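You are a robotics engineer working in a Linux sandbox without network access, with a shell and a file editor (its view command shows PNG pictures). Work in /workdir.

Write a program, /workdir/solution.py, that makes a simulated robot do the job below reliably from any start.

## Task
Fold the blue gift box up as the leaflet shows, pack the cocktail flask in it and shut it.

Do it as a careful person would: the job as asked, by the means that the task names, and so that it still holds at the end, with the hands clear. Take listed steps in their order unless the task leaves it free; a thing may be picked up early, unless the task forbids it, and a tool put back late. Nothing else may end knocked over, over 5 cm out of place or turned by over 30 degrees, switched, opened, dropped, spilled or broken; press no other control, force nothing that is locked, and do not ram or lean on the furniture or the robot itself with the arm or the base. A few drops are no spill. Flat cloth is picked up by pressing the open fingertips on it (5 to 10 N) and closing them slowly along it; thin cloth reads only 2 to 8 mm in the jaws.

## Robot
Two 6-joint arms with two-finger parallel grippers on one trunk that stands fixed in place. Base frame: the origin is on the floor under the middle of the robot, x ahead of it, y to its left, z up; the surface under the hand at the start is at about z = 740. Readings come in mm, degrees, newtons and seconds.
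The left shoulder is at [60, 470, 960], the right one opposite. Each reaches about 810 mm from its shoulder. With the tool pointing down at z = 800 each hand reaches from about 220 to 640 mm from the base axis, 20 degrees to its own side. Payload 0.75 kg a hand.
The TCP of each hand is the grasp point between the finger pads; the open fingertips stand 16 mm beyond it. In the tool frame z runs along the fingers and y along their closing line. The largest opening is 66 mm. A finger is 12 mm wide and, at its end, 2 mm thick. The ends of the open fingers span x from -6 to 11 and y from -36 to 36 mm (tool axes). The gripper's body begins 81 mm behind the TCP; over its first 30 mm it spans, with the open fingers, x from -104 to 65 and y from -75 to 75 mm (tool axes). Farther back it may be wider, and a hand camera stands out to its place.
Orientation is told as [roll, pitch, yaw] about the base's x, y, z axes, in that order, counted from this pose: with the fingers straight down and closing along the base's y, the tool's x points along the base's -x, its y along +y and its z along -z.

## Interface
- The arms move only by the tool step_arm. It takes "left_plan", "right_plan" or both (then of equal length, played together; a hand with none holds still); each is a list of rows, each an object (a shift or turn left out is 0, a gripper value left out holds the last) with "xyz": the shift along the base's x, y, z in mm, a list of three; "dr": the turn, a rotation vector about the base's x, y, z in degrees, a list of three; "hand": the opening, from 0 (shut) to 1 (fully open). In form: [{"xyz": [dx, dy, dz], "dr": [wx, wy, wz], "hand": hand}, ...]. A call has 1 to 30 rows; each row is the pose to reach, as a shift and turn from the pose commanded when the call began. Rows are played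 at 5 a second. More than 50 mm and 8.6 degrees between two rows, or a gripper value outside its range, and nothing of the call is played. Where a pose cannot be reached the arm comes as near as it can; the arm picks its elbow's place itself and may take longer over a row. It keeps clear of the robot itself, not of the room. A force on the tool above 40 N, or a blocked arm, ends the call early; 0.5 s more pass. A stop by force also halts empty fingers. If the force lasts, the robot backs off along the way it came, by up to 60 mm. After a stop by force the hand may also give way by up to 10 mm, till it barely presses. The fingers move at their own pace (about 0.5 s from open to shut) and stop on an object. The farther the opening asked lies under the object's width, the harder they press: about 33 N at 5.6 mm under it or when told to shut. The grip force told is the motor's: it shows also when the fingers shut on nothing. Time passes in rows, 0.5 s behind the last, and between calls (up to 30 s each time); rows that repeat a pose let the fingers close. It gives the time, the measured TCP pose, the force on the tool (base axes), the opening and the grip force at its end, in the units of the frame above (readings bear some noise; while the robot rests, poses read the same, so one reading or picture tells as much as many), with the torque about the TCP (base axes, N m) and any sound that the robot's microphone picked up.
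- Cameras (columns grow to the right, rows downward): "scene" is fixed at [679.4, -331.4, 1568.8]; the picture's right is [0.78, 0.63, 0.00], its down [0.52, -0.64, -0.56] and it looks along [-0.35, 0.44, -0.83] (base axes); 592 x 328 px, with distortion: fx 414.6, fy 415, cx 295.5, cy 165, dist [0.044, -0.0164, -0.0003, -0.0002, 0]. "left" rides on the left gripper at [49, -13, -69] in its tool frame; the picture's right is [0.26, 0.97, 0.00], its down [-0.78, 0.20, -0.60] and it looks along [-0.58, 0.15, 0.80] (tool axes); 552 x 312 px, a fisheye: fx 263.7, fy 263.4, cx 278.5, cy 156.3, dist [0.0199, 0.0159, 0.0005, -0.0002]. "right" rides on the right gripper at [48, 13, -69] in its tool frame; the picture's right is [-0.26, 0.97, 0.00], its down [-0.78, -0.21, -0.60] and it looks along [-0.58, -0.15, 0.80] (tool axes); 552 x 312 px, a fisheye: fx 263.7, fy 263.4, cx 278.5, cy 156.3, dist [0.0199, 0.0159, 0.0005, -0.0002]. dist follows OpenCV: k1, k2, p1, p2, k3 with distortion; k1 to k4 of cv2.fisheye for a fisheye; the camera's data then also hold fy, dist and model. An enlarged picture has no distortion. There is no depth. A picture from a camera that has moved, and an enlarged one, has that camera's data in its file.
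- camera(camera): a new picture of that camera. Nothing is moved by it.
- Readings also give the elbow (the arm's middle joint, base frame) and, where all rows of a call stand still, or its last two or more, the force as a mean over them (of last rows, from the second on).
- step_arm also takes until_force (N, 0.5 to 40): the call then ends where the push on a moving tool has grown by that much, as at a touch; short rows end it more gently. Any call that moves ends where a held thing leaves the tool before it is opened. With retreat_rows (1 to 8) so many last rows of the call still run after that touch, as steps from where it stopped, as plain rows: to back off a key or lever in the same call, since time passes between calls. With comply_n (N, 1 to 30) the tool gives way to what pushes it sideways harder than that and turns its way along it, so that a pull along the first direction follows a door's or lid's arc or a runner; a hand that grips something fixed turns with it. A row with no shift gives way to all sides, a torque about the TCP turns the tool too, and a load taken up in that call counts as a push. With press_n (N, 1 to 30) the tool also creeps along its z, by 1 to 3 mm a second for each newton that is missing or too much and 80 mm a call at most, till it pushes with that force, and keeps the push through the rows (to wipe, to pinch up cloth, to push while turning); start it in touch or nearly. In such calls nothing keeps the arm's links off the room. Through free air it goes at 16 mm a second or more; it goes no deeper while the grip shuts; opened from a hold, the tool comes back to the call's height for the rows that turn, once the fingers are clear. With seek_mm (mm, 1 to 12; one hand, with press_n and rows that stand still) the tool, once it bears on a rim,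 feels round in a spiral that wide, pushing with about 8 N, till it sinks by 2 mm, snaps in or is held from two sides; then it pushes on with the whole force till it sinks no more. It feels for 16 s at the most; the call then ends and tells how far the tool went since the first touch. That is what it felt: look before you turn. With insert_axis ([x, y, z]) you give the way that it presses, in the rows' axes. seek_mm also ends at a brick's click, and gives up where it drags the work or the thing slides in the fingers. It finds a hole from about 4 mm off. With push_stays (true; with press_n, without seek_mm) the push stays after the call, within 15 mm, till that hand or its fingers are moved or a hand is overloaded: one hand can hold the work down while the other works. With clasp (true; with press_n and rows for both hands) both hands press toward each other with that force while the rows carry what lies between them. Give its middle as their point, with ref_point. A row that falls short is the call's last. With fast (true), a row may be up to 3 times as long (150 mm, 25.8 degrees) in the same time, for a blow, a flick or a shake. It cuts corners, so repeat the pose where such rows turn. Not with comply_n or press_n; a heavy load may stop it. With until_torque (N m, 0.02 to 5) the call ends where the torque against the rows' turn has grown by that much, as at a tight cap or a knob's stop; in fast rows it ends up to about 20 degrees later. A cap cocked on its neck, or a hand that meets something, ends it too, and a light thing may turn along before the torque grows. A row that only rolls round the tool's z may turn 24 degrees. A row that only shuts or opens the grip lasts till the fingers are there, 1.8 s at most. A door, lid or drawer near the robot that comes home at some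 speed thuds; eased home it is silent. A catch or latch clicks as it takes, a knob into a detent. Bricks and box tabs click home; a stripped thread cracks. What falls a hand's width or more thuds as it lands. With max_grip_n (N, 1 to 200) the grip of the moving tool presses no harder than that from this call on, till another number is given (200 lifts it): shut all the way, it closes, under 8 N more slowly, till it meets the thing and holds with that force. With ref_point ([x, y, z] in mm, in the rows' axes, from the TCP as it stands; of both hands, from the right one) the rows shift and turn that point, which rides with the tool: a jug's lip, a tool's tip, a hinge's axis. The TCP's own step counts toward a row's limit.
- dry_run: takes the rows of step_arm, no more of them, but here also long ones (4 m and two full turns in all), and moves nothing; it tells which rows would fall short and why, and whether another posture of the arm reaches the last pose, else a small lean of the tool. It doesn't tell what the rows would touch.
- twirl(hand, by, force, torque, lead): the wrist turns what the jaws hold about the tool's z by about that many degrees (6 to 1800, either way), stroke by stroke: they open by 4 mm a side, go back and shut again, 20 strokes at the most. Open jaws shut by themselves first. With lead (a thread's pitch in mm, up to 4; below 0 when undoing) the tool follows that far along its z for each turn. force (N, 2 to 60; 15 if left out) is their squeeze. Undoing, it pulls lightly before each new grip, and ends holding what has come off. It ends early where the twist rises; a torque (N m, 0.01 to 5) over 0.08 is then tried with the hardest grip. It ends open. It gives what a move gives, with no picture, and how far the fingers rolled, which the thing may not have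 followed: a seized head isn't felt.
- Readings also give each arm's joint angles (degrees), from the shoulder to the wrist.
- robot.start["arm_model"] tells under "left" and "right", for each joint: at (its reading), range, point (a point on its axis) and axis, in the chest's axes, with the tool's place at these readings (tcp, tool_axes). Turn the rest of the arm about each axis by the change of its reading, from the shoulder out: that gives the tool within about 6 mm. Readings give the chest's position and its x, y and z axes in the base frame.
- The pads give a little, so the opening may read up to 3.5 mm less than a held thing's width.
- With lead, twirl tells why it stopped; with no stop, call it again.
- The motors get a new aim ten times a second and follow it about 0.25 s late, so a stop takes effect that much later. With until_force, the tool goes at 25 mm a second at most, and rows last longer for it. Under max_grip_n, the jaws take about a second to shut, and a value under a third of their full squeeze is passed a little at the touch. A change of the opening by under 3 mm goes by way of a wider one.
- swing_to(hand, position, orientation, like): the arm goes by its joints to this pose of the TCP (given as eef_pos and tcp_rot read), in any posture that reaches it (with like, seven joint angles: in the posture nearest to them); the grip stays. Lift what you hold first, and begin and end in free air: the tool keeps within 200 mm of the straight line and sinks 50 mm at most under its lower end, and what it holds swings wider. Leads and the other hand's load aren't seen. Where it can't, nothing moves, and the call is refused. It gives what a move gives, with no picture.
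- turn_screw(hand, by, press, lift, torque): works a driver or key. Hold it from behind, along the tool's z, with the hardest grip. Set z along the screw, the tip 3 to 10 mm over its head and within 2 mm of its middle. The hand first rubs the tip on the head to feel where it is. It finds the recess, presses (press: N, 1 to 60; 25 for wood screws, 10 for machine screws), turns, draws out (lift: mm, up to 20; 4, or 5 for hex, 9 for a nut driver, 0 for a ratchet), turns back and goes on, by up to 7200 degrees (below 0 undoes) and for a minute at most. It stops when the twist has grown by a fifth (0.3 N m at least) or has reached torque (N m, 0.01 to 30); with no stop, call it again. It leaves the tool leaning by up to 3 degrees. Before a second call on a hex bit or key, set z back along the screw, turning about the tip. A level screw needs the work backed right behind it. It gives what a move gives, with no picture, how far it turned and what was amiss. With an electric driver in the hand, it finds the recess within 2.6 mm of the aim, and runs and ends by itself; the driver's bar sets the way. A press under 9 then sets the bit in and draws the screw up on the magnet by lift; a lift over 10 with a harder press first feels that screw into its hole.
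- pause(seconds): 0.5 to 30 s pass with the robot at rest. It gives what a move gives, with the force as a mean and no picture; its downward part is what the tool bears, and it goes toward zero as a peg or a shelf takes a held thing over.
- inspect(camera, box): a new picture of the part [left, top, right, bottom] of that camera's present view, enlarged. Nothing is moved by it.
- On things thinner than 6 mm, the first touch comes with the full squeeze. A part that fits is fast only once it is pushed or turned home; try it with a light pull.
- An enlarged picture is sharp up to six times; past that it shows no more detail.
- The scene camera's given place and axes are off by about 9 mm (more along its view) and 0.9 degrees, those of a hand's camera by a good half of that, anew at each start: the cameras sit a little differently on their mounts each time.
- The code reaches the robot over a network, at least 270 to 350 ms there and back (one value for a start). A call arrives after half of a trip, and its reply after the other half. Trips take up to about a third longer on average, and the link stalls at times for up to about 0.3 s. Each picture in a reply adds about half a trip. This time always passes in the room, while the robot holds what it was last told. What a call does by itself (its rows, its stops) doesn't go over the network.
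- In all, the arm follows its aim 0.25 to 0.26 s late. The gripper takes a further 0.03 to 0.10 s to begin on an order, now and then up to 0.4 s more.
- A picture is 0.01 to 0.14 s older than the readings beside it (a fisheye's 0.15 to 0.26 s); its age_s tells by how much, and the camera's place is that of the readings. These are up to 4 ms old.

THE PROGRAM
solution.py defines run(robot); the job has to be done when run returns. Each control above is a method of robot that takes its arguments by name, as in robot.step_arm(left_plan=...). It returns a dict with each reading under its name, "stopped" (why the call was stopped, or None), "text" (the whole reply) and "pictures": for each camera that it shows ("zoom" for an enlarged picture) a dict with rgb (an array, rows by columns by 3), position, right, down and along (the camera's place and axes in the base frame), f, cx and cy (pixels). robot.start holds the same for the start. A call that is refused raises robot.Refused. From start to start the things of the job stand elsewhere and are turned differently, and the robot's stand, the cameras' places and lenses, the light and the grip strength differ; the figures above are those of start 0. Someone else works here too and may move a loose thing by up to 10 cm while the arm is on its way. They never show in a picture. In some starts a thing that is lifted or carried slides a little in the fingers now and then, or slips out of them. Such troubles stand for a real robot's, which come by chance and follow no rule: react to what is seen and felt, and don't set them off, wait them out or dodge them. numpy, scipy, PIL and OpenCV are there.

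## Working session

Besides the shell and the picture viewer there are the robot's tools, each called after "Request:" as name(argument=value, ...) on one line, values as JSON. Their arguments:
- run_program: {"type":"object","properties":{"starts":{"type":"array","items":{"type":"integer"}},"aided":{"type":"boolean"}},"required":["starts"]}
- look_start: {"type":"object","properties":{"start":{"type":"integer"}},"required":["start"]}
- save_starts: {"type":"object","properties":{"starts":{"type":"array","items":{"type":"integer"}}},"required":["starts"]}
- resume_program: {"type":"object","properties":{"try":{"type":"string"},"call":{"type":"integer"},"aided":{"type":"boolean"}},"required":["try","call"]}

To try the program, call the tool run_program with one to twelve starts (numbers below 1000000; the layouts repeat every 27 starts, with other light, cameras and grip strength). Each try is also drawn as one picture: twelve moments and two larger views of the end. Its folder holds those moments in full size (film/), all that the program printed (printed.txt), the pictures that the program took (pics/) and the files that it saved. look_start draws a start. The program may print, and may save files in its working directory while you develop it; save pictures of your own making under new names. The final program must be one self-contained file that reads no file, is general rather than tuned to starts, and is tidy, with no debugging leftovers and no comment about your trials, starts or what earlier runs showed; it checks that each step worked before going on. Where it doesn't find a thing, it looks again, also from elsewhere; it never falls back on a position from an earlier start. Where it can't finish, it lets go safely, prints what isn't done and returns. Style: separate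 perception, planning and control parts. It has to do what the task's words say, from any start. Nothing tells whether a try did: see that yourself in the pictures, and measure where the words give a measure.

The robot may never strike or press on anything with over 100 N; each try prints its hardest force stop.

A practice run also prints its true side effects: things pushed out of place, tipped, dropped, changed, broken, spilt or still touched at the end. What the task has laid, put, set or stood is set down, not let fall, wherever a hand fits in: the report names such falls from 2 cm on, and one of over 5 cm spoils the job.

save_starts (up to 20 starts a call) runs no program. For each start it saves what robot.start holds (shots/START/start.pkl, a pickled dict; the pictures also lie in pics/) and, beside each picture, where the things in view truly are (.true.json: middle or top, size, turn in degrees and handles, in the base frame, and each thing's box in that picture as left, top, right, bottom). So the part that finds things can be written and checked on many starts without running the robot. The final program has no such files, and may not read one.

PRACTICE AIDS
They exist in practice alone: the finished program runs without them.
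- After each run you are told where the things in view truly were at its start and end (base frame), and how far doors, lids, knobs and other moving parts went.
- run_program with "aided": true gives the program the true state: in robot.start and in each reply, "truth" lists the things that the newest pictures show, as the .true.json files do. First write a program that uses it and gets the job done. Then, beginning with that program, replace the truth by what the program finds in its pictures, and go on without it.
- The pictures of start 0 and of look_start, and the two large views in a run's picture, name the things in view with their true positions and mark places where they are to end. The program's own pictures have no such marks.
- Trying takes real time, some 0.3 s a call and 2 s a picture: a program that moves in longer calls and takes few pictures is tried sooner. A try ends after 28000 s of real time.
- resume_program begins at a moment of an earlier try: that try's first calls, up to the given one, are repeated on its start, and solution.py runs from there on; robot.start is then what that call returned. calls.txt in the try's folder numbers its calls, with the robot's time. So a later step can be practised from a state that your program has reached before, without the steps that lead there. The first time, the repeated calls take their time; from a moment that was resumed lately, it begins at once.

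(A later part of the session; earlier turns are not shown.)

Request:
run_program(starts=[9,0,5,14,4,16,10,25,2,7,18,22], aided=true)

```text
start 9: the program ran to its end; ended at 110 s after 46 calls; force stops 0; side effects: none; picture: runs/075_start9/film.png
truly, at the start (base frame, mm): blue gift box middle [314.0, 98.0, 741.0], turned -86.0 degrees; cocktail flask middle [482.0, -138.0, 752.0], turned -127.0 degrees; blue gift box inside top [318.0, 98.0, 743.0], turned -86.0 degrees; blue gift box right inner wall middle [324.0, -73.0, 741.0], turned to 0.0 degrees (shut 90.0, open 0.0); blue gift box right wall top middle [322.0, -45.0, 741.0], turned to -0.0 degrees (shut 90.0, open 0.0); blue gift box right outer wall middle [321.0, -16.0, 741.0], turned to -0.0 degrees (shut 90.0, open 0.0); blue gift box left outer wall middle [307.0, 212.0, 741.0], turned to -0.0 degrees (shut 90.0, open 0.0); blue gift box right back ear middle [396.0, -5.0, 741.0], turned to 0.0 degrees (shut 90.0, open 0.0); blue gift box back wall middle [391.0, 102.0, 741.0], turned to -0.0 degrees (shut 90.0, open 0.0); blue gift box left back ear middle [382.0, 209.0, 741.0], turned to 0.0 degrees (shut 90.0, open 0.0); blue gift box left wall top middle [305.0, 240.0, 741.0], turned to -0.0 degrees (shut 90.0, open 0.0); blue gift box front wall middle [237.0, 93.0, 741.0], turned to 0.0 degrees (shut 90.0, open 0.0); blue gift box left front ear middle [231.0, 200.0, 741.0], turned to -0.0 degrees (shut 90.0, open 0.0); blue gift box right front ear middle [245.0, -14.0, 741.0], turned to -0.0 degrees (shut 90.0, open 0.0); blue gift box left inner wall middle [303.0, 268.0, 741.0], turned to 0.0 degrees (shut 90.0, open 0.0); blue gift box lid middle [466.0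, 107.0, 741.0], turned to -0.0 degrees (shut 90.0, open 0.0)
truly, at the end (base frame, mm): blue gift box middle [314.0, 98.0, 741.0], turned -86.0 degrees; cocktail flask middle [482.0, -138.0, 752.0], turned -127.0 degrees; blue gift box inside top [318.0, 98.0, 743.0], turned -86.0 degrees; blue gift box right inner wall middle [324.0, -73.0, 741.0], turned to 0.0 degrees (shut 90.0, open 0.0); blue gift box left inner wall middle [303.0, 268.0, 741.0], turned to 0.0 degrees (shut 90.0, open 0.0); blue gift box right wall top middle [322.0, -45.0, 741.0], turned to -0.0 degrees (shut 90.0, open 0.0); blue gift box left wall top middle [305.0, 240.0, 741.0], turned to -0.0 degrees (shut 90.0, open 0.0); blue gift box right front ear middle [245.0, -14.0, 741.0], turned to -0.0 degrees (shut 90.0, open 0.0); blue gift box right outer wall middle [321.0, -16.0, 741.0], turned to -0.0 degrees (shut 90.0, open 0.0); blue gift box left outer wall middle [307.0, 212.0, 741.0], turned to -0.0 degrees (shut 90.0, open 0.0); blue gift box left front ear middle [231.0, 200.0, 741.0], turned to -0.0 degrees (shut 90.0, open 0.0); blue gift box left back ear middle [382.0, 209.0, 741.0], turned to 0.0 degrees (shut 90.0, open 0.0); blue gift box right back ear middle [396.0, -5.0, 741.0], turned to 0.0 degrees (shut 90.0, open 0.0); blue gift box left lid wing middle [461.0, 202.0, 741.0], turned to 0.0 degrees (shut 90.0, open 0.0)
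truly, parts that move: blue gift box right inner wall turns from 90 (shut) to 0 (open) degrees: 0 at the start, 0 to 0 on the way, 0 at the end; blue gift box right wall top turns from 90 (shut) to 0 (open) degrees: -0 at the start, -0 to -0 on the way, -0 at the end; blue gift box right outer wall turns from 90 (shut) to 0 (open) degrees: -0 at the start, -0 to -0 on the way, -0 at the end; blue gift box left outer wall turns from 90 (shut) to 0 (open) degrees: -0 at the start, -0 to -0 on the way, -0 at the end; blue gift box right back ear turns from 90 (shut) to 0 (open) degrees: 0 at the start, 0 to 0 on the way, 0 at the end; blue gift box back wall turns from 90 (shut) to 0 (open) degrees: -0 at the start, -0 to -0 on the way, -0 at the end; blue gift box left back ear turns from 90 (shut) to 0 (open) degrees: 0 at the start, 0 to 0 on the way, 0 at the end; blue gift box left wall top turns from 90 (shut) to 0 (open) degrees: -0 at the start, -0 to -0 on the way, -0 at the end
survey PicklingError: Can't pickle <class '<run_path>.Build'>: import of module '<run_path>' failed 245 s real

start 0: the program ran to its end; ended at 107 s after 47 calls; force stops 0; side effects: none; picture: runs/075_start0/film.png
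truly, at the start (base frame, mm): blue gift box middle [323.0, 154.0, 741.0], turned -82.0 degrees; cocktail flask middle [499.0, -77.0, 752.0], turned 152.0 degrees; blue gift box inside top [327.0, 154.0, 743.0], turned -82.0 degrees; blue gift box left back ear middle [382.0, 271.0, 741.0], turned to 0.0 degrees (shut 90.0, open 0.0); blue gift box left lid wing middle [461.0, 270.0, 741.0], turned to 0.0 degrees (shut 90.0, open 0.0); blue gift box left outer wall middle [306.0, 266.0, 741.0], turned to -0.0 degrees (shut 90.0, open 0.0); leaflet middle [484.0, 506.0, 873.0], turned -38.0 degrees; blue gift box left wall top middle [302.0, 295.0, 741.0], turned to -0.0 degrees (shut 90.0, open 0.0); blue gift box left inner wall middle [298.0, 323.0, 741.0], turned to 0.0 degrees (shut 90.0, open 0.0); blue gift box back wall middle [399.0, 165.0, 741.0], turned to -0.0 degrees (shut 90.0, open 0.0); blue gift box right inner wall middle [348.0, -15.0, 741.0], turned to 0.0 degrees (shut 90.0, open 0.0); blue gift box right wall top middle [343.0, 12.0, 741.0], turned to -0.0 degrees (shut 90.0, open 0.0); blue gift box right front ear middle [263.0, 37.0, 741.0], turned to -0.0 degrees (shut 90.0, open 0.0); blue gift box lid middle [474.0, 176.0, 741.0], turned to -0.0 degrees (shut 90.0, open 0.0); blue gift box right outer wall middle [339.0, 41.0, 741.0], turned to -0.0 degrees (shut 90.0, open 0.0); blue gift box left front ear middle [232.0, 249.0, 741.0], turned to -0.0 degrees (shut 90.0, open 0.0)
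truly, at the end (base frame, mm): blue gift box middle [323.0, 154.0, 741.0], turned -82.0 degrees; cocktail flask middle [499.0, -77.0, 752.0], turned 152.0 degrees; blue gift box inside top [327.0, 154.0, 743.0], turned -82.0 degrees; leaflet middle [484.0, 506.0, 873.0], turned -38.0 degrees; blue gift box right inner wall middle [348.0, -15.0, 741.0], turned to 0.0 degrees (shut 90.0, open 0.0); blue gift box left inner wall middle [298.0, 323.0, 741.0], turned to 0.0 degrees (shut 90.0, open 0.0); blue gift box right wall top middle [343.0, 12.0, 741.0], turned to -0.0 degrees (shut 90.0, open 0.0); blue gift box right front ear middle [263.0, 37.0, 741.0], turned to -0.0 degrees (shut 90.0, open 0.0); blue gift box left wall top middle [302.0, 295.0, 741.0], turned to -0.0 degrees (shut 90.0, open 0.0); blue gift box right outer wall middle [339.0, 41.0, 741.0], turned to -0.0 degrees (shut 90.0, open 0.0); blue gift box left outer wall middle [306.0, 266.0, 741.0], turned to -0.0 degrees (shut 90.0, open 0.0); blue gift box left front ear middle [232.0, 249.0, 741.0], turned to -0.0 degrees (shut 90.0, open 0.0); blue gift box left back ear middle [382.0, 271.0, 741.0], turned to 0.0 degrees (shut 90.0, open 0.0); blue gift box right back ear middle [413.0, 59.0, 741.0], turned to 0.0 degrees (shut 90.0, open 0.0); blue gift box front wall middle [247.0, 142.0, 741.0], turned to 0.0 degrees (shut 90.0, open 0.0); blue gift box left lid wing middle [461.0, 270.0, 741.0], turned to 0.0 degrees (shut 90.0, open 0.0)
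truly, parts that move: blue gift box left back ear turns from 90 (shut) to 0 (open) degrees: 0 at the start, 0 to 0 on the way, 0 at the end; blue gift box left lid wing turns from 90 (shut) to 0 (open) degrees: 0 at the start, 0 to 0 on the way, 0 at the end; blue gift box left outer wall turns from 90 (shut) to 0 (open) degrees: -0 at the start, -0 to -0 on the way, -0 at the end; blue gift box left wall top turns from 90 (shut) to 0 (open) degrees: -0 at the start, -0 to -0 on the way, -0 at the end; blue gift box left inner wall turns from 90 (shut) to 0 (open) degrees: 0 at the start, 0 to 0 on the way, 0 at the end; blue gift box back wall turns from 90 (shut) to 0 (open) degrees: -0 at the start, -0 to -0 on the way, -0 at the end; blue gift box right inner wall turns from 90 (shut) to 0 (open) degrees: 0 at the start, 0 to 0 on the way, 0 at the end; blue gift box right wall top turns from 90 (shut) to 0 (open) degrees: -0 at the start, -0 to -0 on the way, -0 at the end
survey PicklingError: Can't pickle <class '<run_path>.Build'>: import of module '<run_path>' failed 237 s real

start 5: the program ran to its end; ended at 112 s after 47 calls; force stops 0; side effects: none; picture: runs/075_start5/film.png
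truly, at the start (base frame, mm): blue gift box middle [441.0, 75.0, 741.0], turned 52.0 degrees; cocktail flask middle [349.0, -243.0, 752.0], turned 48.0 degrees; blue gift box inside top [437.0, 78.0, 743.0], turned 52.0 degrees; blue gift box lid middle [320.0, 169.0, 741.0], turned to -0.0 degrees (shut 90.0, open 0.0); blue gift box back wall middle [379.0, 123.0, 741.0], turned to -0.0 degrees (shut 90.0, open 0.0); blue gift box tuck flap middle [263.0, 213.0, 741.0], turned to -0.0 degrees (shut 90.0, open 0.0); blue gift box left lid wing middle [261.0, 94.0, 741.0], turned to 0.0 degrees (shut 90.0, open 0.0); blue gift box right lid wing middle [378.0, 245.0, 741.0], turned to 0.0 degrees (shut 90.0, open 0.0); blue gift box left back ear middle [315.0, 37.0, 741.0], turned to 0.0 degrees (shut 90.0, open 0.0); blue gift box right back ear middle [446.0, 206.0, 741.0], turned to 0.0 degrees (shut 90.0, open 0.0); blue gift box left inner wall middle [336.0, -60.0, 741.0], turned to 0.0 degrees (shut 90.0, open 0.0); blue gift box left wall top middle [353.0, -38.0, 741.0], turned to -0.0 degrees (shut 90.0, open 0.0); blue gift box left outer wall middle [371.0, -15.0, 741.0], turned to -0.0 degrees (shut 90.0, open 0.0); blue gift box left front ear middle [435.0, -56.0, 741.0], turned to -0.0 degrees (shut 90.0, open 0.0); blue gift box right outer wall middle [510.0, 166.0, 741.0], turned to -0.0 degrees (shut 90.0, open 0.0); blue gift box right wall top middle [528.0, 188.0, 741.0], turned to -0.0 degrees (shut 90.0, open 0.0)
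truly, at the end (base frame, mm): blue gift box middle [441.0, 75.0, 741.0], turned 52.0 degrees; cocktail flask middle [349.0, -243.0, 752.0], turned 48.0 degrees; blue gift box inside top [437.0, 78.0, 743.0], turned 52.0 degrees; blue gift box left inner wall middle [336.0, -60.0, 741.0], turned to 0.0 degrees (shut 90.0, open 0.0); blue gift box left front ear middle [435.0, -56.0, 741.0], turned to -0.0 degrees (shut 90.0, open 0.0); blue gift box left wall top middle [353.0, -38.0, 741.0], turned to -0.0 degrees (shut 90.0, open 0.0); blue gift box right lid wing middle [378.0, 245.0, 741.0], turned to 0.0 degrees (shut 90.0, open 0.0); blue gift box left outer wall middle [371.0, -15.0, 741.0], turned to -0.0 degrees (shut 90.0, open 0.0); blue gift box right back ear middle [446.0, 206.0, 741.0], turned to 0.0 degrees (shut 90.0, open 0.0); blue gift box tuck flap middle [263.0, 213.0, 741.0], turned to -0.0 degrees (shut 90.0, open 0.0); blue gift box left back ear middle [315.0, 37.0, 741.0], turned to 0.0 degrees (shut 90.0, open 0.0); blue gift box lid middle [320.0, 169.0, 741.0], turned to -0.0 degrees (shut 90.0, open 0.0); blue gift box right inner wall middle [545.0, 211.0, 741.0], turned to 0.0 degrees (shut 90.0, open 0.0); blue gift box front wall middle [501.0, 28.0, 741.0], turned to 0.0 degrees (shut 90.0, open 0.0); blue gift box right wall top middle [528.0, 188.0, 741.0], turned to -0.0 degrees (shut 90.0, open 0.0); blue gift box right outer wall middle [510.0, 166.0, 741.0], turned to -0.0 degrees (shut 90.0, open 0.0)
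truly, parts that move: blue gift box lid turns from 90 (shut) to 0 (open) degrees: -0 at the start, -0 to -0 on the way, -0 at the end; blue gift box back wall turns from 90 (shut) to 0 (open) degrees: -0 at the start, -0 to -0 on the way, -0 at the end; blue gift box tuck flap turns from 90 (shut) to 0 (open) degrees: -0 at the start, -0 to -0 on the way, -0 at the end; blue gift box left lid wing turns from 90 (shut) to 0 (open) degrees: 0 at the start, 0 to 0 on the way, 0 at the end; blue gift box right lid wing turns from 90 (shut) to 0 (open) degrees: 0 at the start, 0 to 0 on the way, 0 at the end; blue gift box left back ear turns from 90 (shut) to 0 (open) degrees: 0 at the start, 0 to 0 on the way, 0 at the end; blue gift box right back ear turns from 90 (shut) to 0 (open) degrees: 0 at the start, 0 to 0 on the way, 0 at the end; blue gift box left inner wall turns from 90 (shut) to 0 (open) degrees: 0 at the start, 0 to 0 on the way, 0 at the end
survey PicklingError: Can't pickle <class '<run_path>.Build'>: import of module '<run_path>' failed 247 s real

start 14: the program ran to its end; ended at 112 s after 47 calls; force stops 0; side effects: none; picture: runs/075_start14/film.png
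truly, at the start (base frame, mm): blue gift box middle [423.0, 28.0, 741.0], turned -24.0 degrees; cocktail flask middle [571.0, -138.0, 752.0], turned 176.0 degrees; blue gift box inside top [425.0, 31.0, 743.0], turned -24.0 degrees; blue gift box left back ear middle [357.0, 141.0, 741.0], turned to 0.0 degrees (shut 90.0, open 0.0); blue gift box left outer wall middle [319.0, 75.0, 741.0], turned to -0.0 degrees (shut 90.0, open 0.0); blue gift box left wall top middle [293.0, 87.0, 741.0], turned to -0.0 degrees (shut 90.0, open 0.0); blue gift box left inner wall middle [267.0, 98.0, 741.0], turned to 0.0 degrees (shut 90.0, open 0.0); blue gift box left lid wing middle [400.0, 207.0, 741.0], turned to 0.0 degrees (shut 90.0, open 0.0); blue gift box left front ear middle [294.0, 3.0, 741.0], turned to -0.0 degrees (shut 90.0, open 0.0); blue gift box back wall middle [455.0, 98.0, 741.0], turned to -0.0 degrees (shut 90.0, open 0.0); blue gift box lid middle [486.0, 166.0, 741.0], turned to -0.0 degrees (shut 90.0, open 0.0); blue gift box front wall middle [391.0, -42.0, 741.0], turned to 0.0 degrees (shut 90.0, open 0.0); blue gift box tuck flap middle [516.0, 232.0, 741.0], turned to -0.0 degrees (shut 90.0, open 0.0); blue gift box right back ear middle [552.0, 52.0, 741.0], turned to 0.0 degrees (shut 90.0, open 0.0); blue gift box right outer wall middle [527.0, -19.0, 741.0], turned to -0.0 degrees (shut 90.0, open 0.0); blue gift box right lid wing middle [573.0, 128.0, 741.0], turned to 0.0 degrees (shut 90.0, open 0.0)
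truly, at the end (base frame, mm): blue gift box middle [423.0, 28.0, 741.0], turned -24.0 degrees; cocktail flask middle [571.0, -138.0, 752.0], turned 176.0 degrees; blue gift box inside top [425.0, 31.0, 743.0], turned -24.0 degrees; leaflet middle [535.0, 456.0, 873.0], turned -44.0 degrees; blue gift box left lid wing middle [400.0, 207.0, 741.0], turned to 0.0 degrees (shut 90.0, open 0.0); blue gift box tuck flap middle [516.0, 232.0, 741.0], turned to -0.0 degrees (shut 90.0, open 0.0); blue gift box left back ear middle [357.0, 141.0, 741.0], turned to 0.0 degrees (shut 90.0, open 0.0); blue gift box lid middle [486.0, 166.0, 741.0], turned to -0.0 degrees (shut 90.0, open 0.0); blue gift box right front ear middle [489.0, -86.0, 741.0], turned to -0.0 degrees (shut 90.0, open 0.0); blue gift box back wall middle [455.0, 98.0, 741.0], turned to -0.0 degrees (shut 90.0, open 0.0); blue gift box front wall middle [391.0, -42.0, 741.0], turned to 0.0 degrees (shut 90.0, open 0.0); blue gift box left inner wall middle [267.0, 98.0, 741.0], turned to 0.0 degrees (shut 90.0, open 0.0); blue gift box left wall top middle [293.0, 87.0, 741.0], turned to -0.0 degrees (shut 90.0, open 0.0); blue gift box left outer wall middle [319.0, 75.0, 741.0], turned to -0.0 degrees (shut 90.0, open 0.0)
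truly, parts that move: blue gift box left back ear turns from 90 (shut) to 0 (open) degrees: 0 at the start, 0 to 0 on the way, 0 at the end; blue gift box left outer wall turns from 90 (shut) to 0 (open) degrees: -0 at the start, -0 to -0 on the way, -0 at the end; blue gift box left wall top turns from 90 (shut) to 0 (open) degrees: -0 at the start, -0 to -0 on the way, -0 at the end; blue gift box left inner wall turns from 90 (shut) to 0 (open) degrees: 0 at the start, 0 to 0 on the way, 0 at the end; blue gift box left lid wing turns from 90 (shut) to 0 (open) degrees: 0 at the start, 0 to 0 on the way, 0 at the end; blue gift box left front ear turns from 90 (shut) to 0 (open) degrees: -0 at the start, -0 to -0 on the way, -0 at the end; blue gift box back wall turns from 90 (shut) to 0 (open) degrees: -0 at the start, -0 to -0 on the way, -0 at the end; blue gift box lid turns from 90 (shut) to 0 (open) degrees: -0 at the start, -0 to -0 on the way, -0 at the end
survey PicklingError: Can't pickle <class '<run_path>.Build'>: import of module '<run_path>' failed 251 s real

start 4: the program ran to its end; ended at 97 s after 46 calls; force stops 0; side effects: none; picture: runs/075_start4/film.png
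truly, at the start (base frame, mm): blue gift box middle [302.0, 90.0, 741.0], turned -64.0 degrees; cocktail flask middle [333.0, -138.0, 752.0], turned 9.0 degrees; blue gift box inside top [305.0, 92.0, 743.0], turned -64.0 degrees; blue gift box left lid wing middle [397.0, 243.0, 741.0], turned to 0.0 degrees (shut 90.0, open 0.0); blue gift box right inner wall middle [377.0, -63.0, 741.0], turned to 0.0 degrees (shut 90.0, open 0.0); blue gift box right wall top middle [364.0, -38.0, 741.0], turned to -0.0 degrees (shut 90.0, open 0.0); blue gift box right front ear middle [281.0, -39.0, 741.0], turned to -0.0 degrees (shut 90.0, open 0.0); blue gift box tuck flap middle [503.0, 189.0, 741.0], turned to -0.0 degrees (shut 90.0, open 0.0); blue gift box right outer wall middle [352.0, -12.0, 741.0], turned to -0.0 degrees (shut 90.0, open 0.0); blue gift box lid middle [439.0, 157.0, 741.0], turned to -0.0 degrees (shut 90.0, open 0.0); blue gift box left back ear middle [322.0, 220.0, 741.0], turned to 0.0 degrees (shut 90.0, open 0.0); blue gift box right back ear middle [417.0, 27.0, 741.0], turned to 0.0 degrees (shut 90.0, open 0.0); blue gift box back wall middle [371.0, 124.0, 741.0], turned to -0.0 degrees (shut 90.0, open 0.0); leaflet middle [648.0, 83.0, 873.0], turned -109.0 degrees; blue gift box front wall middle [233.0, 57.0, 741.0], turned to 0.0 degrees (shut 90.0, open 0.0); blue gift box left outer wall middle [251.0, 193.0, 741.0], turned to -0.0 degrees (shut 90.0, open 0.0)
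truly, at the end (base frame, mm): blue gift box middle [302.0, 90.0, 741.0], turned -64.0 degrees; cocktail flask middle [333.0, -138.0, 752.0], turned 9.0 degrees; blue gift box inside top [305.0, 92.0, 743.0], turned -64.0 degrees; blue gift box left inner wall middle [227.0, 244.0, 741.0], turned to 0.0 degrees (shut 90.0, open 0.0); blue gift box left wall top middle [239.0, 219.0, 741.0], turned to -0.0 degrees (shut 90.0, open 0.0); blue gift box right front ear middle [281.0, -39.0, 741.0], turned to -0.0 degrees (shut 90.0, open 0.0); blue gift box left back ear middle [322.0, 220.0, 741.0], turned to 0.0 degrees (shut 90.0, open 0.0); blue gift box right inner wall middle [377.0, -63.0, 741.0], turned to 0.0 degrees (shut 90.0, open 0.0); blue gift box left lid wing middle [397.0, 243.0, 741.0], turned to 0.0 degrees (shut 90.0, open 0.0); blue gift box left outer wall middle [251.0, 193.0, 741.0], turned to -0.0 degrees (shut 90.0, open 0.0); blue gift box right wall top middle [364.0, -38.0, 741.0], turned to -0.0 degrees (shut 90.0, open 0.0); blue gift box right outer wall middle [352.0, -12.0, 741.0], turned to -0.0 degrees (shut 90.0, open 0.0); blue gift box left front ear middle [187.0, 153.0, 741.0], turned to -0.0 degrees (shut 90.0, open 0.0); blue gift box front wall middle [233.0, 57.0, 741.0], turned to 0.0 degrees (shut 90.0, open 0.0)
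truly, parts that move: blue gift box left lid wing turns from 90 (shut) to 0 (open) degrees: 0 at the start, 0 to 0 on the way, 0 at the end; blue gift box right inner wall turns from 90 (shut) to 0 (open) degrees: 0 at the start, 0 to 0 on the way, 0 at the end; blue gift box right wall top turns from 90 (shut) to 0 (open) degrees: -0 at the start, -0 to -0 on the way, -0 at the end; blue gift box right front ear turns from 90 (shut) to 0 (open) degrees: -0 at the start, -0 to -0 on the way, -0 at the end; blue gift box tuck flap turns from 90 (shut) to 0 (open) degrees: -0 at the start, -0 to -0 on the way, -0 at the end; blue gift box right outer wall turns from 90 (shut) to 0 (open) degrees: -0 at the start, -0 to -0 on the way, -0 at the end; blue gift box lid turns from 90 (shut) to 0 (open) degrees: -0 at the start, -0 to -0 on the way, -0 at the end; blue gift box left back ear turns from 90 (shut) to 0 (open) degrees: 0 at the start, 0 to 0 on the way, 0 at the end
survey PicklingError: Can't pickle <class '<run_path>.Build'>: import of module '<run_path>' failed 224 s real

start 16: the program ran to its end; ended at 113 s after 49 calls; force stops 0; side effects: none; picture: runs/075_start16/film.png
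truly, at the start (base frame, mm): blue gift box middle [351.0, 129.0, 741.0], turned -80.0 degrees; cocktail flask middle [499.0, -113.0, 752.0], turned -14.0 degrees; blue gift box inside top [355.0, 130.0, 743.0], turned -80.0 degrees; blue gift box right inner wall middle [381.0, -39.0, 741.0], turned to 0.0 degrees (shut 90.0, open 0.0); blue gift box left outer wall middle [331.0, 241.0, 741.0], turned to -0.0 degrees (shut 90.0, open 0.0); blue gift box left back ear middle [406.0, 248.0, 741.0], turned to 0.0 degrees (shut 90.0, open 0.0); blue gift box back wall middle [427.0, 143.0, 741.0], turned to -0.0 degrees (shut 90.0, open 0.0); blue gift box left wall top middle [325.0, 270.0, 741.0], turned to -0.0 degrees (shut 90.0, open 0.0); blue gift box right wall top middle [376.0, -12.0, 741.0], turned to -0.0 degrees (shut 90.0, open 0.0); blue gift box left inner wall middle [320.0, 297.0, 741.0], turned to 0.0 degrees (shut 90.0, open 0.0); blue gift box left front ear middle [257.0, 221.0, 741.0], turned to -0.0 degrees (shut 90.0, open 0.0); blue gift box front wall middle [275.0, 115.0, 741.0], turned to 0.0 degrees (shut 90.0, open 0.0); blue gift box right outer wall middle [371.0, 17.0, 741.0], turned to -0.0 degrees (shut 90.0, open 0.0); blue gift box left lid wing middle [485.0, 250.0, 741.0], turned to 0.0 degrees (shut 90.0, open 0.0); blue gift box lid middle [501.0, 156.0, 741.0], turned to -0.0 degrees (shut 90.0, open 0.0); blue gift box right back ear middle [444.0, 37.0, 741.0], turned to 0.0 degrees (shut 90.0, open 0.0)
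truly, at the end (base frame, mm): blue gift box middle [351.0, 129.0, 741.0], turned -80.0 degrees; cocktail flask middle [499.0, -113.0, 752.0], turned -14.0 degrees; blue gift box inside top [355.0, 130.0, 743.0], turned -80.0 degrees; blue gift box left inner wall middle [320.0, 297.0, 741.0], turned to 0.0 degrees (shut 90.0, open 0.0); blue gift box right inner wall middle [381.0, -39.0, 741.0], turned to 0.0 degrees (shut 90.0, open 0.0); blue gift box right wall top middle [376.0, -12.0, 741.0], turned to -0.0 degrees (shut 90.0, open 0.0); blue gift box left wall top middle [325.0, 270.0, 741.0], turned to -0.0 degrees (shut 90.0, open 0.0); blue gift box right front ear middle [295.0, 10.0, 741.0], turned to -0.0 degrees (shut 90.0, open 0.0); blue gift box right outer wall middle [371.0, 17.0, 741.0], turned to -0.0 degrees (shut 90.0, open 0.0); blue gift box left outer wall middle [331.0, 241.0, 741.0], turned to -0.0 degrees (shut 90.0, open 0.0); blue gift box left back ear middle [406.0, 248.0, 741.0], turned to 0.0 degrees (shut 90.0, open 0.0); blue gift box left front ear middle [257.0, 221.0, 741.0], turned to -0.0 degrees (shut 90.0, open 0.0); blue gift box right back ear middle [444.0, 37.0, 741.0], turned to 0.0 degrees (shut 90.0, open 0.0); blue gift box left lid wing middle [485.0, 250.0, 741.0], turned to 0.0 degrees (shut 90.0, open 0.0); blue gift box front wall middle [275.0, 115.0, 741.0], turned to 0.0 degrees (shut 90.0, open 0.0)
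truly, parts that move: blue gift box right inner wall turns from 90 (shut) to 0 (open) degrees: 0 at the start, 0 to 0 on the way, 0 at the end; blue gift box left outer wall turns from 90 (shut) to 0 (open) degrees: -0 at the start, -0 to -0 on the way, -0 at the end; blue gift box left back ear turns from 90 (shut) to 0 (open) degrees: 0 at the start, 0 to 0 on the way, 0 at the end; blue gift box back wall turns from 90 (shut) to 0 (open) degrees: -0 at the start, -0 to -0 on the way, -0 at the end; blue gift box left wall top turns from 90 (shut) to 0 (open) degrees: -0 at the start, -0 to -0 on the way, -0 at the end; blue gift box right wall top turns from 90 (shut) to 0 (open) degrees: -0 at the start, -0 to -0 on the way, -0 at the end; blue gift box left inner wall turns from 90 (shut) to 0 (open) degrees: 0 at the start, 0 to 0 on the way, 0 at the end; blue gift box left front ear turns from 90 (shut) to 0 (open) degrees: -0 at the start, -0 to -0 on the way, -0 at the end
survey PicklingError: Can't pickle <class '<run_path>.Build'>: import of module '<run_path>' failed 243 s real

start 10: the program ran to its end; ended at 103 s after 46 calls; force stops 0; side effects: none; picture: runs/075_start10/film.png
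truly, at the start (base frame, mm): blue gift box middle [313.0, 168.0, 741.0], turned -38.0 degrees; cocktail flask middle [553.0, 86.0, 752.0], turned 171.0 degrees; blue gift box inside top [315.0, 171.0, 743.0], turned -38.0 degrees; blue gift box right front ear middle [351.0, 42.0, 741.0], turned to -0.0 degrees (shut 90.0, open 0.0); blue gift box left lid wing middle [332.0, 347.0, 741.0], turned to 0.0 degrees (shut 90.0, open 0.0); blue gift box tuck flap middle [451.0, 345.0, 741.0], turned to -0.0 degrees (shut 90.0, open 0.0); blue gift box lid middle [407.0, 288.0, 741.0], turned to -0.0 degrees (shut 90.0, open 0.0); blue gift box front wall middle [266.0, 107.0, 741.0], turned to 0.0 degrees (shut 90.0, open 0.0); leaflet middle [620.0, 385.0, 873.0], turned -43.0 degrees; blue gift box left back ear middle [275.0, 293.0, 741.0], turned to 0.0 degrees (shut 90.0, open 0.0); blue gift box right outer wall middle [403.0, 98.0, 741.0], turned to -0.0 degrees (shut 90.0, open 0.0); blue gift box right wall top middle [426.0, 80.0, 741.0], turned to -0.0 degrees (shut 90.0, open 0.0); blue gift box back wall middle [360.0, 229.0, 741.0], turned to -0.0 degrees (shut 90.0, open 0.0); blue gift box right inner wall middle [448.0, 63.0, 741.0], turned to 0.0 degrees (shut 90.0, open 0.0); blue gift box right lid wing middle [482.0, 230.0, 741.0], turned to 0.0 degrees (shut 90.0, open 0.0); blue gift box left front ear middle [182.0, 174.0, 741.0], turned to -0.0 degrees (shut 90.0, open 0.0)
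truly, at the end (base frame, mm): blue gift box middle [313.0, 168.0, 741.0], turned -38.0 degrees; cocktail flask middle [553.0, 86.0, 752.0], turned 171.0 degrees; blue gift box inside top [315.0, 171.0, 743.0], turned -38.0 degrees; blue gift box left lid wing middle [332.0, 347.0, 741.0], turned to 0.0 degrees (shut 90.0, open 0.0); blue gift box left back ear middle [275.0, 293.0, 741.0], turned to 0.0 degrees (shut 90.0, open 0.0); blue gift box left inner wall middle [178.0, 273.0, 741.0], turned to 0.0 degrees (shut 90.0, open 0.0); blue gift box left wall top middle [200.0, 256.0, 741.0], turned to -0.0 degrees (shut 90.0, open 0.0); blue gift box right front ear middle [351.0, 42.0, 741.0], turned to -0.0 degrees (shut 90.0, open 0.0); blue gift box tuck flap middle [451.0, 345.0, 741.0], turned to -0.0 degrees (shut 90.0, open 0.0); blue gift box left outer wall middle [223.0, 238.0, 741.0], turned to -0.0 degrees (shut 90.0, open 0.0); blue gift box lid middle [407.0, 288.0, 741.0], turned to -0.0 degrees (shut 90.0, open 0.0); blue gift box back wall middle [360.0, 229.0, 741.0], turned to -0.0 degrees (shut 90.0, open 0.0); blue gift box front wall middle [266.0, 107.0, 741.0], turned to 0.0 degrees (shut 90.0, open 0.0); blue gift box right inner wall middle [448.0, 63.0, 741.0], turned to 0.0 degrees (shut 90.0, open 0.0); blue gift box right wall top middle [426.0, 80.0, 741.0], turned to -0.0 degrees (shut 90.0, open 0.0); blue gift box right outer wall middle [403.0, 98.0, 741.0], turned to -0.0 degrees (shut 90.0, open 0.0)
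truly, parts that move: blue gift box right front ear turns from 90 (shut) to 0 (open) degrees: -0 at the start, -0 to -0 on the way, -0 at the end; blue gift box left lid wing turns from 90 (shut) to 0 (open) degrees: 0 at the start, 0 to 0 on the way, 0 at the end; blue gift box tuck flap turns from 90 (shut) to 0 (open) degrees: -0 at the start, -0 to -0 on the way, -0 at the end; blue gift box lid turns from 90 (shut) to 0 (open) degrees: -0 at the start, -0 to -0 on the way, -0 at the end; blue gift box front wall turns from 90 (shut) to 0 (open) degrees: 0 at the start, 0 to 0 on the way, 0 at the end; blue gift box left back ear turns from 90 (shut) to 0 (open) degrees: 0 at the start, 0 to 0 on the way, 0 at the end; blue gift box right outer wall turns from 90 (shut) to 0 (open) degrees: -0 at the start, -0 to -0 on the way, -0 at the end; blue gift box right wall top turns from 90 (shut) to 0 (open) degrees: -0 at the start, -0 to -0 on the way, -0 at the end
survey PicklingError: Can't pickle <class '<run_path>.Build'>: import of module '<run_path>' failed 236 s real

start 25: the program ran to its end; ended at 115 s after 48 calls; force stops 0; side effects: none; picture: runs/075_start25/film.png
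truly, at the start (base frame, mm): blue gift box middle [365.0, 58.0, 741.0], turned -31.0 degrees; cocktail flask middle [637.0, 93.0, 752.0], turned -133.0 degrees; blue gift box inside top [367.0, 61.0, 743.0], turned -31.0 degrees; blue gift box left lid wing middle [363.0, 238.0, 741.0], turned to 0.0 degrees (shut 90.0, open 0.0); blue gift box lid middle [444.0, 188.0, 741.0], turned to -0.0 degrees (shut 90.0, open 0.0); blue gift box tuck flap middle [482.0, 249.0, 741.0], turned to -0.0 degrees (shut 90.0, open 0.0); blue gift box left back ear middle [313.0, 178.0, 741.0], turned to 0.0 degrees (shut 90.0, open 0.0); blue gift box back wall middle [405.0, 124.0, 741.0], turned to -0.0 degrees (shut 90.0, open 0.0); blue gift box right front ear middle [417.0, -62.0, 741.0], turned to -0.0 degrees (shut 90.0, open 0.0); blue gift box front wall middle [325.0, -8.0, 741.0], turned to 0.0 degrees (shut 90.0, open 0.0); leaflet middle [544.0, 420.0, 873.0], turned -36.0 degrees; blue gift box right lid wing middle [526.0, 139.0, 741.0], turned to 0.0 degrees (shut 90.0, open 0.0); blue gift box left outer wall middle [268.0, 117.0, 741.0], turned to -0.0 degrees (shut 90.0, open 0.0); blue gift box left wall top middle [243.0, 132.0, 741.0], turned to -0.0 degrees (shut 90.0, open 0.0); blue gift box right outer wall middle [463.0, -1.0, 741.0], turned to -0.0 degrees (shut 90.0, open 0.0); blue gift box right back ear middle [496.0, 67.0, 741.0], turned to 0.0 degrees (shut 90.0, open 0.0)
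truly, at the end (base frame, mm): blue gift box middle [365.0, 58.0, 741.0], turned -31.0 degrees; cocktail flask middle [637.0, 93.0, 752.0], turned -133.0 degrees; blue gift box inside top [367.0, 61.0, 743.0], turned -31.0 degrees; leaflet middle [544.0, 420.0, 873.0], turned -36.0 degrees; blue gift box left lid wing middle [363.0, 238.0, 741.0], turned to 0.0 degrees (shut 90.0, open 0.0); blue gift box left back ear middle [313.0, 178.0, 741.0], turned to 0.0 degrees (shut 90.0, open 0.0); blue gift box tuck flap middle [482.0, 249.0, 741.0], turned to -0.0 degrees (shut 90.0, open 0.0); blue gift box lid middle [444.0, 188.0, 741.0], turned to -0.0 degrees (shut 90.0, open 0.0); blue gift box left inner wall middle [219.0, 147.0, 741.0], turned to 0.0 degrees (shut 90.0, open 0.0); blue gift box left wall top middle [243.0, 132.0, 741.0], turned to -0.0 degrees (shut 90.0, open 0.0); blue gift box right front ear middle [417.0, -62.0, 741.0], turned to -0.0 degrees (shut 90.0, open 0.0); blue gift box back wall middle [405.0, 124.0, 741.0], turned to -0.0 degrees (shut 90.0, open 0.0); blue gift box left outer wall middle [268.0, 117.0, 741.0], turned to -0.0 degrees (shut 90.0, open 0.0); blue gift box front wall middle [325.0, -8.0, 741.0], turned to 0.0 degrees (shut 90.0, open 0.0); blue gift box right lid wing middle [526.0, 139.0, 741.0], turned to 0.0 degrees (shut 90.0, open 0.0)
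truly, parts that move: blue gift box left lid wing turns from 90 (shut) to 0 (open) degrees: 0 at the start, 0 to 0 on the way, 0 at the end; blue gift box lid turns from 90 (shut) to 0 (open) degrees: -0 at the start, -0 to -0 on the way, -0 at the end; blue gift box tuck flap turns from 90 (shut) to 0 (open) degrees: -0 at the start, -0 to -0 on the way, -0 at the end; blue gift box left back ear turns from 90 (shut) to 0 (open) degrees: 0 at the start, 0 to 0 on the way, 0 at the end; blue gift box back wall turns from 90 (shut) to 0 (open) degrees: -0 at the start, -0 to -0 on the way, -0 at the end; blue gift box right front ear turns from 90 (shut) to 0 (open) degrees: -0 at the start, -0 to -0 on the way, -0 at the end; blue gift box front wall turns from 90 (shut) to 0 (open) degrees: 0 at the start, 0 to 0 on the way, 0 at the end; blue gift box right lid wing turns from 90 (shut) to 0 (open) degrees: 0 at the start, 0 to 0 on the way, 0 at the end
survey PicklingError: Can't pickle <class '<run_path>.Build'>: import of module '<run_path>' failed 259 s real

start 2: the program ran to its end; ended at 106 s after 46 calls; force stops 0; side effects: none; picture: runs/075_start2/film.png
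truly, at the start (base frame, mm): blue gift box middle [345.0, 110.0, 741.0], turned -14.0 degrees; cocktail flask middle [600.0, -119.0, 752.0], turned -43.0 degrees; blue gift box inside top [346.0, 114.0, 743.0], turned -14.0 degrees; blue gift box lid middle [381.0, 258.0, 741.0], turned to -0.0 degrees (shut 90.0, open 0.0); blue gift box tuck flap middle [398.0, 328.0, 741.0], turned to -0.0 degrees (shut 90.0, open 0.0); blue gift box right lid wing middle [474.0, 237.0, 741.0], turned to 0.0 degrees (shut 90.0, open 0.0); blue gift box back wall middle [363.0, 185.0, 741.0], turned to -0.0 degrees (shut 90.0, open 0.0); blue gift box left lid wing middle [289.0, 282.0, 741.0], turned to 0.0 degrees (shut 90.0, open 0.0); blue gift box right back ear middle [467.0, 158.0, 741.0], turned to 0.0 degrees (shut 90.0, open 0.0); leaflet middle [659.0, 301.0, 873.0], turned -53.0 degrees; blue gift box left back ear middle [259.0, 209.0, 741.0], turned to 0.0 degrees (shut 90.0, open 0.0); blue gift box front wall middle [327.0, 36.0, 741.0], turned to 0.0 degrees (shut 90.0, open 0.0); blue gift box left front ear middle [223.0, 62.0, 741.0], turned to -0.0 degrees (shut 90.0, open 0.0); blue gift box right outer wall middle [456.0, 83.0, 741.0], turned to -0.0 degrees (shut 90.0, open 0.0); blue gift box right front ear middle [431.0, 11.0, 741.0], turned to -0.0 degrees (shut 90.0, open 0.0); blue gift box left outer wall middle [234.0, 137.0, 741.0], turned to -0.0 degrees (shut 90.0, open 0.0)
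truly, at the end (base frame, mm): blue gift box middle [345.0, 110.0, 741.0], turned -14.0 degrees; cocktail flask middle [600.0, -119.0, 752.0], turned -43.0 degrees; blue gift box inside top [346.0, 114.0, 743.0], turned -14.0 degrees; blue gift box tuck flap middle [398.0, 328.0, 741.0], turned to -0.0 degrees (shut 90.0, open 0.0); blue gift box left lid wing middle [289.0, 282.0, 741.0], turned to 0.0 degrees (shut 90.0, open 0.0); blue gift box front wall middle [327.0, 36.0, 741.0], turned to 0.0 degrees (shut 90.0, open 0.0); blue gift box lid middle [381.0, 258.0, 741.0], turned to -0.0 degrees (shut 90.0, open 0.0); blue gift box right front ear middle [431.0, 11.0, 741.0], turned to -0.0 degrees (shut 90.0, open 0.0); blue gift box left back ear middle [259.0, 209.0, 741.0], turned to 0.0 degrees (shut 90.0, open 0.0); blue gift box left front ear middle [223.0, 62.0, 741.0], turned to -0.0 degrees (shut 90.0, open 0.0); blue gift box back wall middle [363.0, 185.0, 741.0], turned to -0.0 degrees (shut 90.0, open 0.0); blue gift box right lid wing middle [474.0, 237.0, 741.0], turned to 0.0 degrees (shut 90.0, open 0.0)
truly, parts that move: blue gift box lid turns from 90 (shut) to 0 (open) degrees: -0 at the start, -0 to -0 on the way, -0 at the end; blue gift box tuck flap turns from 90 (shut) to 0 (open) degrees: -0 at the start, -0 to -0 on the way, -0 at the end; blue gift box right lid wing turns from 90 (shut) to 0 (open) degrees: 0 at the start, 0 to 0 on the way, 0 at the end; blue gift box back wall turns from 90 (shut) to 0 (open) degrees: -0 at the start, -0 to -0 on the way, -0 at the end; blue gift box left lid wing turns from 90 (shut) to 0 (open) degrees: 0 at the start, 0 to 0 on the way, 0 at the end; blue gift box right back ear turns from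 90 (shut) to 0 (open) degrees: 0 at the start, 0 to 0 on the way, 0 at the end; blue gift box left back ear turns from 90 (shut) to 0 (open) degrees: 0 at the start, 0 to 0 on the way, 0 at the end; blue gift box front wall turns from 90 (shut) to 0 (open) degrees: 0 at the start, 0 to 0 on the way, 0 at the end
survey PicklingError: Can't pickle <class '<run_path>.Build'>: import of module '<run_path>' failed 245 s real

start 7: the program ran to its end; ended at 102 s after 47 calls; force stops 0; side effects: none; picture: runs/075_start7/film.png
truly, at the start (base frame, mm): blue gift box middle [268.0, 176.0, 741.0], turned -14.0 degrees; cocktail flask middle [581.0, -93.0, 752.0], turned 52.0 degrees; blue gift box inside top [269.0, 180.0, 743.0], turned -14.0 degrees; leaflet middle [540.0, 413.0, 873.0], turned -46.0 degrees; blue gift box right lid wing middle [398.0, 302.0, 741.0], turned to 0.0 degrees (shut 90.0, open 0.0); blue gift box tuck flap middle [323.0, 394.0, 741.0], turned to -0.0 degrees (shut 90.0, open 0.0); blue gift box lid middle [305.0, 324.0, 741.0], turned to -0.0 degrees (shut 90.0, open 0.0); blue gift box right back ear middle [391.0, 224.0, 741.0], turned to 0.0 degrees (shut 90.0, open 0.0); blue gift box back wall middle [287.0, 251.0, 741.0], turned to -0.0 degrees (shut 90.0, open 0.0); blue gift box left lid wing middle [213.0, 348.0, 741.0], turned to 0.0 degrees (shut 90.0, open 0.0); blue gift box right outer wall middle [379.0, 149.0, 741.0], turned to -0.0 degrees (shut 90.0, open 0.0); blue gift box right wall top middle [407.0, 142.0, 741.0], turned to -0.0 degrees (shut 90.0, open 0.0); blue gift box left back ear middle [183.0, 275.0, 741.0], turned to 0.0 degrees (shut 90.0, open 0.0); blue gift box right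 inner wall middle [434.0, 135.0, 741.0], turned to 0.0 degrees (shut 90.0, open 0.0); blue gift box left outer wall middle [158.0, 204.0, 741.0], turned to -0.0 degrees (shut 90.0, open 0.0); blue gift box right front ear middle [354.0, 77.0, 741.0], turned to -0.0 degrees (shut 90.0, open 0.0)
truly, at the end (base frame, mm): blue gift box middle [268.0, 176.0, 741.0], turned -14.0 degrees; cocktail flask middle [581.0, -93.0, 752.0], turned 52.0 degrees; blue gift box inside top [269.0, 180.0, 743.0], turned -14.0 degrees; blue gift box tuck flap middle [323.0, 394.0, 741.0], turned to -0.0 degrees (shut 90.0, open 0.0); blue gift box left lid wing middle [213.0, 348.0, 741.0], turned to 0.0 degrees (shut 90.0, open 0.0); blue gift box lid middle [305.0, 324.0, 741.0], turned to -0.0 degrees (shut 90.0, open 0.0); leaflet middle [540.0, 413.0, 873.0], turned -46.0 degrees; blue gift box left back ear middle [183.0, 275.0, 741.0], turned to 0.0 degrees (shut 90.0, open 0.0); blue gift box front wall middle [250.0, 102.0, 741.0], turned to 0.0 degrees (shut 90.0, open 0.0); blue gift box right front ear middle [354.0, 77.0, 741.0], turned to -0.0 degrees (shut 90.0, open 0.0); blue gift box back wall middle [287.0, 251.0, 741.0], turned to -0.0 degrees (shut 90.0, open 0.0); blue gift box right lid wing middle [398.0, 302.0, 741.0], turned to 0.0 degrees (shut 90.0, open 0.0); blue gift box left front ear middle [146.0, 129.0, 741.0], turned to -0.0 degrees (shut 90.0, open 0.0)
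truly, parts that move: blue gift box right lid wing turns from 90 (shut) to 0 (open) degrees: 0 at the start, 0 to 0 on the way, 0 at the end; blue gift box tuck flap turns from 90 (shut) to 0 (open) degrees: -0 at the start, -0 to -0 on the way, -0 at the end; blue gift box lid turns from 90 (shut) to 0 (open) degrees: -0 at the start, -0 to -0 on the way, -0 at the end; blue gift box right back ear turns from 90 (shut) to 0 (open) degrees: 0 at the start, 0 to 0 on the way, 0 at the end; blue gift box back wall turns from 90 (shut) to 0 (open) degrees: -0 at the start, -0 to -0 on the way, -0 at the end; blue gift box left lid wing turns from 90 (shut) to 0 (open) degrees: 0 at the start, 0 to 0 on the way, 0 at the end; blue gift box right outer wall turns from 90 (shut) to 0 (open) degrees: -0 at the start, -0 to -0 on the way, -0 at the end; blue gift box right wall top turns from 90 (shut) to 0 (open) degrees: -0 at the start, -0 to -0 on the way, -0 at the end
survey PicklingError: Can't pickle <class '<run_path>.Build'>: import of module '<run_path>' failed 243 s real

start 18: the program ran to its end; ended at 103 s after 46 calls; force stops 0; side effects: none; picture: runs/075_start18/film.png
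truly, at the start (base frame, mm): blue gift box middle [293.0, 114.0, 741.0], turned -71.0 degrees; cocktail flask middle [450.0, -79.0, 752.0], turned -98.0 degrees; blue gift box inside top [297.0, 115.0, 743.0], turned -71.0 degrees; blue gift box right inner wall middle [350.0, -47.0, 741.0], turned to 0.0 degrees (shut 90.0, open 0.0); blue gift box right wall top middle [340.0, -21.0, 741.0], turned to -0.0 degrees (shut 90.0, open 0.0); blue gift box right outer wall middle [331.0, 6.0, 741.0], turned to -0.0 degrees (shut 90.0, open 0.0); blue gift box right front ear middle [257.0, -13.0, 741.0], turned to -0.0 degrees (shut 90.0, open 0.0); blue gift box right back ear middle [400.0, 38.0, 741.0], turned to 0.0 degrees (shut 90.0, open 0.0); blue gift box right lid wing middle [469.0, 75.0, 741.0], turned to 0.0 degrees (shut 90.0, open 0.0); blue gift box left lid wing middle [406.0, 255.0, 741.0], turned to 0.0 degrees (shut 90.0, open 0.0); blue gift box front wall middle [221.0, 88.0, 741.0], turned to 0.0 degrees (shut 90.0, open 0.0); blue gift box back wall middle [366.0, 139.0, 741.0], turned to -0.0 degrees (shut 90.0, open 0.0); blue gift box left back ear middle [328.0, 240.0, 741.0], turned to 0.0 degrees (shut 90.0, open 0.0); blue gift box tuck flap middle [504.0, 188.0, 741.0], turned to -0.0 degrees (shut 90.0, open 0.0); blue gift box lid middle [437.0, 164.0, 741.0], turned to -0.0 degrees (shut 90.0, open 0.0); blue gift box left inner wall middle [236.0, 275.0, 741.0], turned to 0.0 degrees (shut 90.0, open 0.0)
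truly, at the end (base frame, mm): blue gift box middle [293.0, 114.0, 741.0], turned -71.0 degrees; cocktail flask middle [450.0, -79.0, 752.0], turned -98.0 degrees; blue gift box inside top [297.0, 115.0, 743.0], turned -71.0 degrees; blue gift box right inner wall middle [350.0, -47.0, 741.0], turned to 0.0 degrees (shut 90.0, open 0.0); blue gift box left inner wall middle [236.0, 275.0, 741.0], turned to 0.0 degrees (shut 90.0, open 0.0); blue gift box right front ear middle [257.0, -13.0, 741.0], turned to -0.0 degrees (shut 90.0, open 0.0); blue gift box right wall top middle [340.0, -21.0, 741.0], turned to -0.0 degrees (shut 90.0, open 0.0); blue gift box left wall top middle [245.0, 248.0, 741.0], turned to -0.0 degrees (shut 90.0, open 0.0); blue gift box right outer wall middle [331.0, 6.0, 741.0], turned to -0.0 degrees (shut 90.0, open 0.0); blue gift box left back ear middle [328.0, 240.0, 741.0], turned to 0.0 degrees (shut 90.0, open 0.0); blue gift box left outer wall middle [255.0, 221.0, 741.0], turned to -0.0 degrees (shut 90.0, open 0.0); blue gift box left lid wing middle [406.0, 255.0, 741.0], turned to 0.0 degrees (shut 90.0, open 0.0); blue gift box left front ear middle [186.0, 190.0, 741.0], turned to -0.0 degrees (shut 90.0, open 0.0); blue gift box right back ear middle [400.0, 38.0, 741.0], turned to 0.0 degrees (shut 90.0, open 0.0); blue gift box front wall middle [221.0, 88.0, 741.0], turned to 0.0 degrees (shut 90.0, open 0.0)
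truly, parts that move: blue gift box right inner wall turns from 90 (shut) to 0 (open) degrees: 0 at the start, 0 to 0 on the way, 0 at the end; blue gift box right wall top turns from 90 (shut) to 0 (open) degrees: -0 at the start, -0 to -0 on the way, -0 at the end; blue gift box right outer wall turns from 90 (shut) to 0 (open) degrees: -0 at the start, -0 to -0 on the way, -0 at the end; blue gift box right front ear turns from 90 (shut) to 0 (open) degrees: -0 at the start, -0 to -0 on the way, -0 at the end; blue gift box right back ear turns from 90 (shut) to 0 (open) degrees: 0 at the start, 0 to 0 on the way, 0 at the end; blue gift box right lid wing turns from 90 (shut) to 0 (open) degrees: 0 at the start, 0 to 0 on the way, 0 at the end; blue gift box left lid wing turns from 90 (shut) to 0 (open) degrees: 0 at the start, 0 to 0 on the way, 0 at the end; blue gift box front wall turns from 90 (shut) to 0 (open) degrees: 0 at the start, 0 to 0 on the way, 0 at the end
survey PicklingError: Can't pickle <class '<run_path>.Build'>: import of module '<run_path>' failed 236 s real

start 22: the program ran to its end; ended at 116 s after 49 calls; force stops 0; side effects: none; picture: runs/075_start22/film.png
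truly, at the start (base frame, mm): blue gift box middle [362.0, 147.0, 741.0], turned -104.0 degrees; cocktail flask middle [416.0, -171.0, 752.0], turned -66.0 degrees; blue gift box inside top [365.0, 146.0, 743.0], turned -104.0 degrees; blue gift box right inner wall middle [320.0, -19.0, 741.0], turned to 0.0 degrees (shut 90.0, open 0.0); blue gift box right wall top middle [326.0, 8.0, 741.0], turned to -0.0 degrees (shut 90.0, open 0.0); blue gift box right outer wall middle [334.0, 36.0, 741.0], turned to -0.0 degrees (shut 90.0, open 0.0); blue gift box right front ear middle [262.0, 62.0, 741.0], turned to -0.0 degrees (shut 90.0, open 0.0); blue gift box right back ear middle [409.0, 24.0, 741.0], turned to 0.0 degrees (shut 90.0, open 0.0); blue gift box right lid wing middle [487.0, 17.0, 741.0], turned to 0.0 degrees (shut 90.0, open 0.0); blue gift box front wall middle [287.0, 166.0, 741.0], turned to 0.0 degrees (shut 90.0, open 0.0); blue gift box left outer wall middle [390.0, 257.0, 741.0], turned to -0.0 degrees (shut 90.0, open 0.0); blue gift box left front ear middle [315.0, 269.0, 741.0], turned to -0.0 degrees (shut 90.0, open 0.0); blue gift box left wall top middle [397.0, 285.0, 741.0], turned to -0.0 degrees (shut 90.0, open 0.0); blue gift box back wall middle [436.0, 128.0, 741.0], turned to -0.0 degrees (shut 90.0, open 0.0); blue gift box left inner wall middle [404.0, 313.0, 741.0], turned to 0.0 degrees (shut 90.0, open 0.0); blue gift box left back ear middle [461.0, 232.0, 741.0], turned to 0.0 degrees (shut 90.0, open 0.0)
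truly, at the end (base frame, mm): blue gift box middle [362.0, 147.0, 741.0], turned -104.0 degrees; cocktail flask middle [416.0, -171.0, 752.0], turned -66.0 degrees; blue gift box inside top [365.0, 146.0, 743.0], turned -104.0 degrees; blue gift box left inner wall middle [404.0, 313.0, 741.0], turned to 0.0 degrees (shut 90.0, open 0.0); blue gift box left wall top middle [397.0, 285.0, 741.0], turned to -0.0 degrees (shut 90.0, open 0.0); blue gift box left front ear middle [315.0, 269.0, 741.0], turned to -0.0 degrees (shut 90.0, open 0.0); blue gift box right inner wall middle [320.0, -19.0, 741.0], turned to 0.0 degrees (shut 90.0, open 0.0); blue gift box left outer wall middle [390.0, 257.0, 741.0], turned to -0.0 degrees (shut 90.0, open 0.0); blue gift box right wall top middle [326.0, 8.0, 741.0], turned to -0.0 degrees (shut 90.0, open 0.0); blue gift box right outer wall middle [334.0, 36.0, 741.0], turned to -0.0 degrees (shut 90.0, open 0.0); blue gift box right back ear middle [409.0, 24.0, 741.0], turned to 0.0 degrees (shut 90.0, open 0.0); blue gift box left back ear middle [461.0, 232.0, 741.0], turned to 0.0 degrees (shut 90.0, open 0.0); blue gift box right lid wing middle [487.0, 17.0, 741.0], turned to 0.0 degrees (shut 90.0, open 0.0); blue gift box right front ear middle [262.0, 62.0, 741.0], turned to -0.0 degrees (shut 90.0, open 0.0); blue gift box front wall middle [287.0, 166.0, 741.0], turned to 0.0 degrees (shut 90.0, open 0.0)
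truly, parts that move: blue gift box right inner wall turns from 90 (shut) to 0 (open) degrees: 0 at the start, 0 to 0 on the way, 0 at the end; blue gift box right wall top turns from 90 (shut) to 0 (open) degrees: -0 at the start, -0 to -0 on the way, -0 at the end; blue gift box right outer wall turns from 90 (shut) to 0 (open) degrees: -0 at the start, -0 to -0 on the way, -0 at the end; blue gift box right front ear turns from 90 (shut) to 0 (open) degrees: -0 at the start, -0 to -0 on the way, -0 at the end; blue gift box right back ear turns from 90 (shut) to 0 (open) degrees: 0 at the start, 0 to 0 on the way, 0 at the end; blue gift box right lid wing turns from 90 (shut) to 0 (open) degrees: 0 at the start, 0 to 0 on the way, 0 at the end; blue gift box front wall turns from 90 (shut) to 0 (open) degrees: 0 at the start, 0 to 0 on the way, 0 at the end; blue gift box left outer wall turns from 90 (shut) to 0 (open) degrees: -0 at the start, -0 to -0 on the way, -0 at the end
survey PicklingError: Can't pickle <class '<run_path>.Build'>: import of module '<run_path>' failed 267 s real
```

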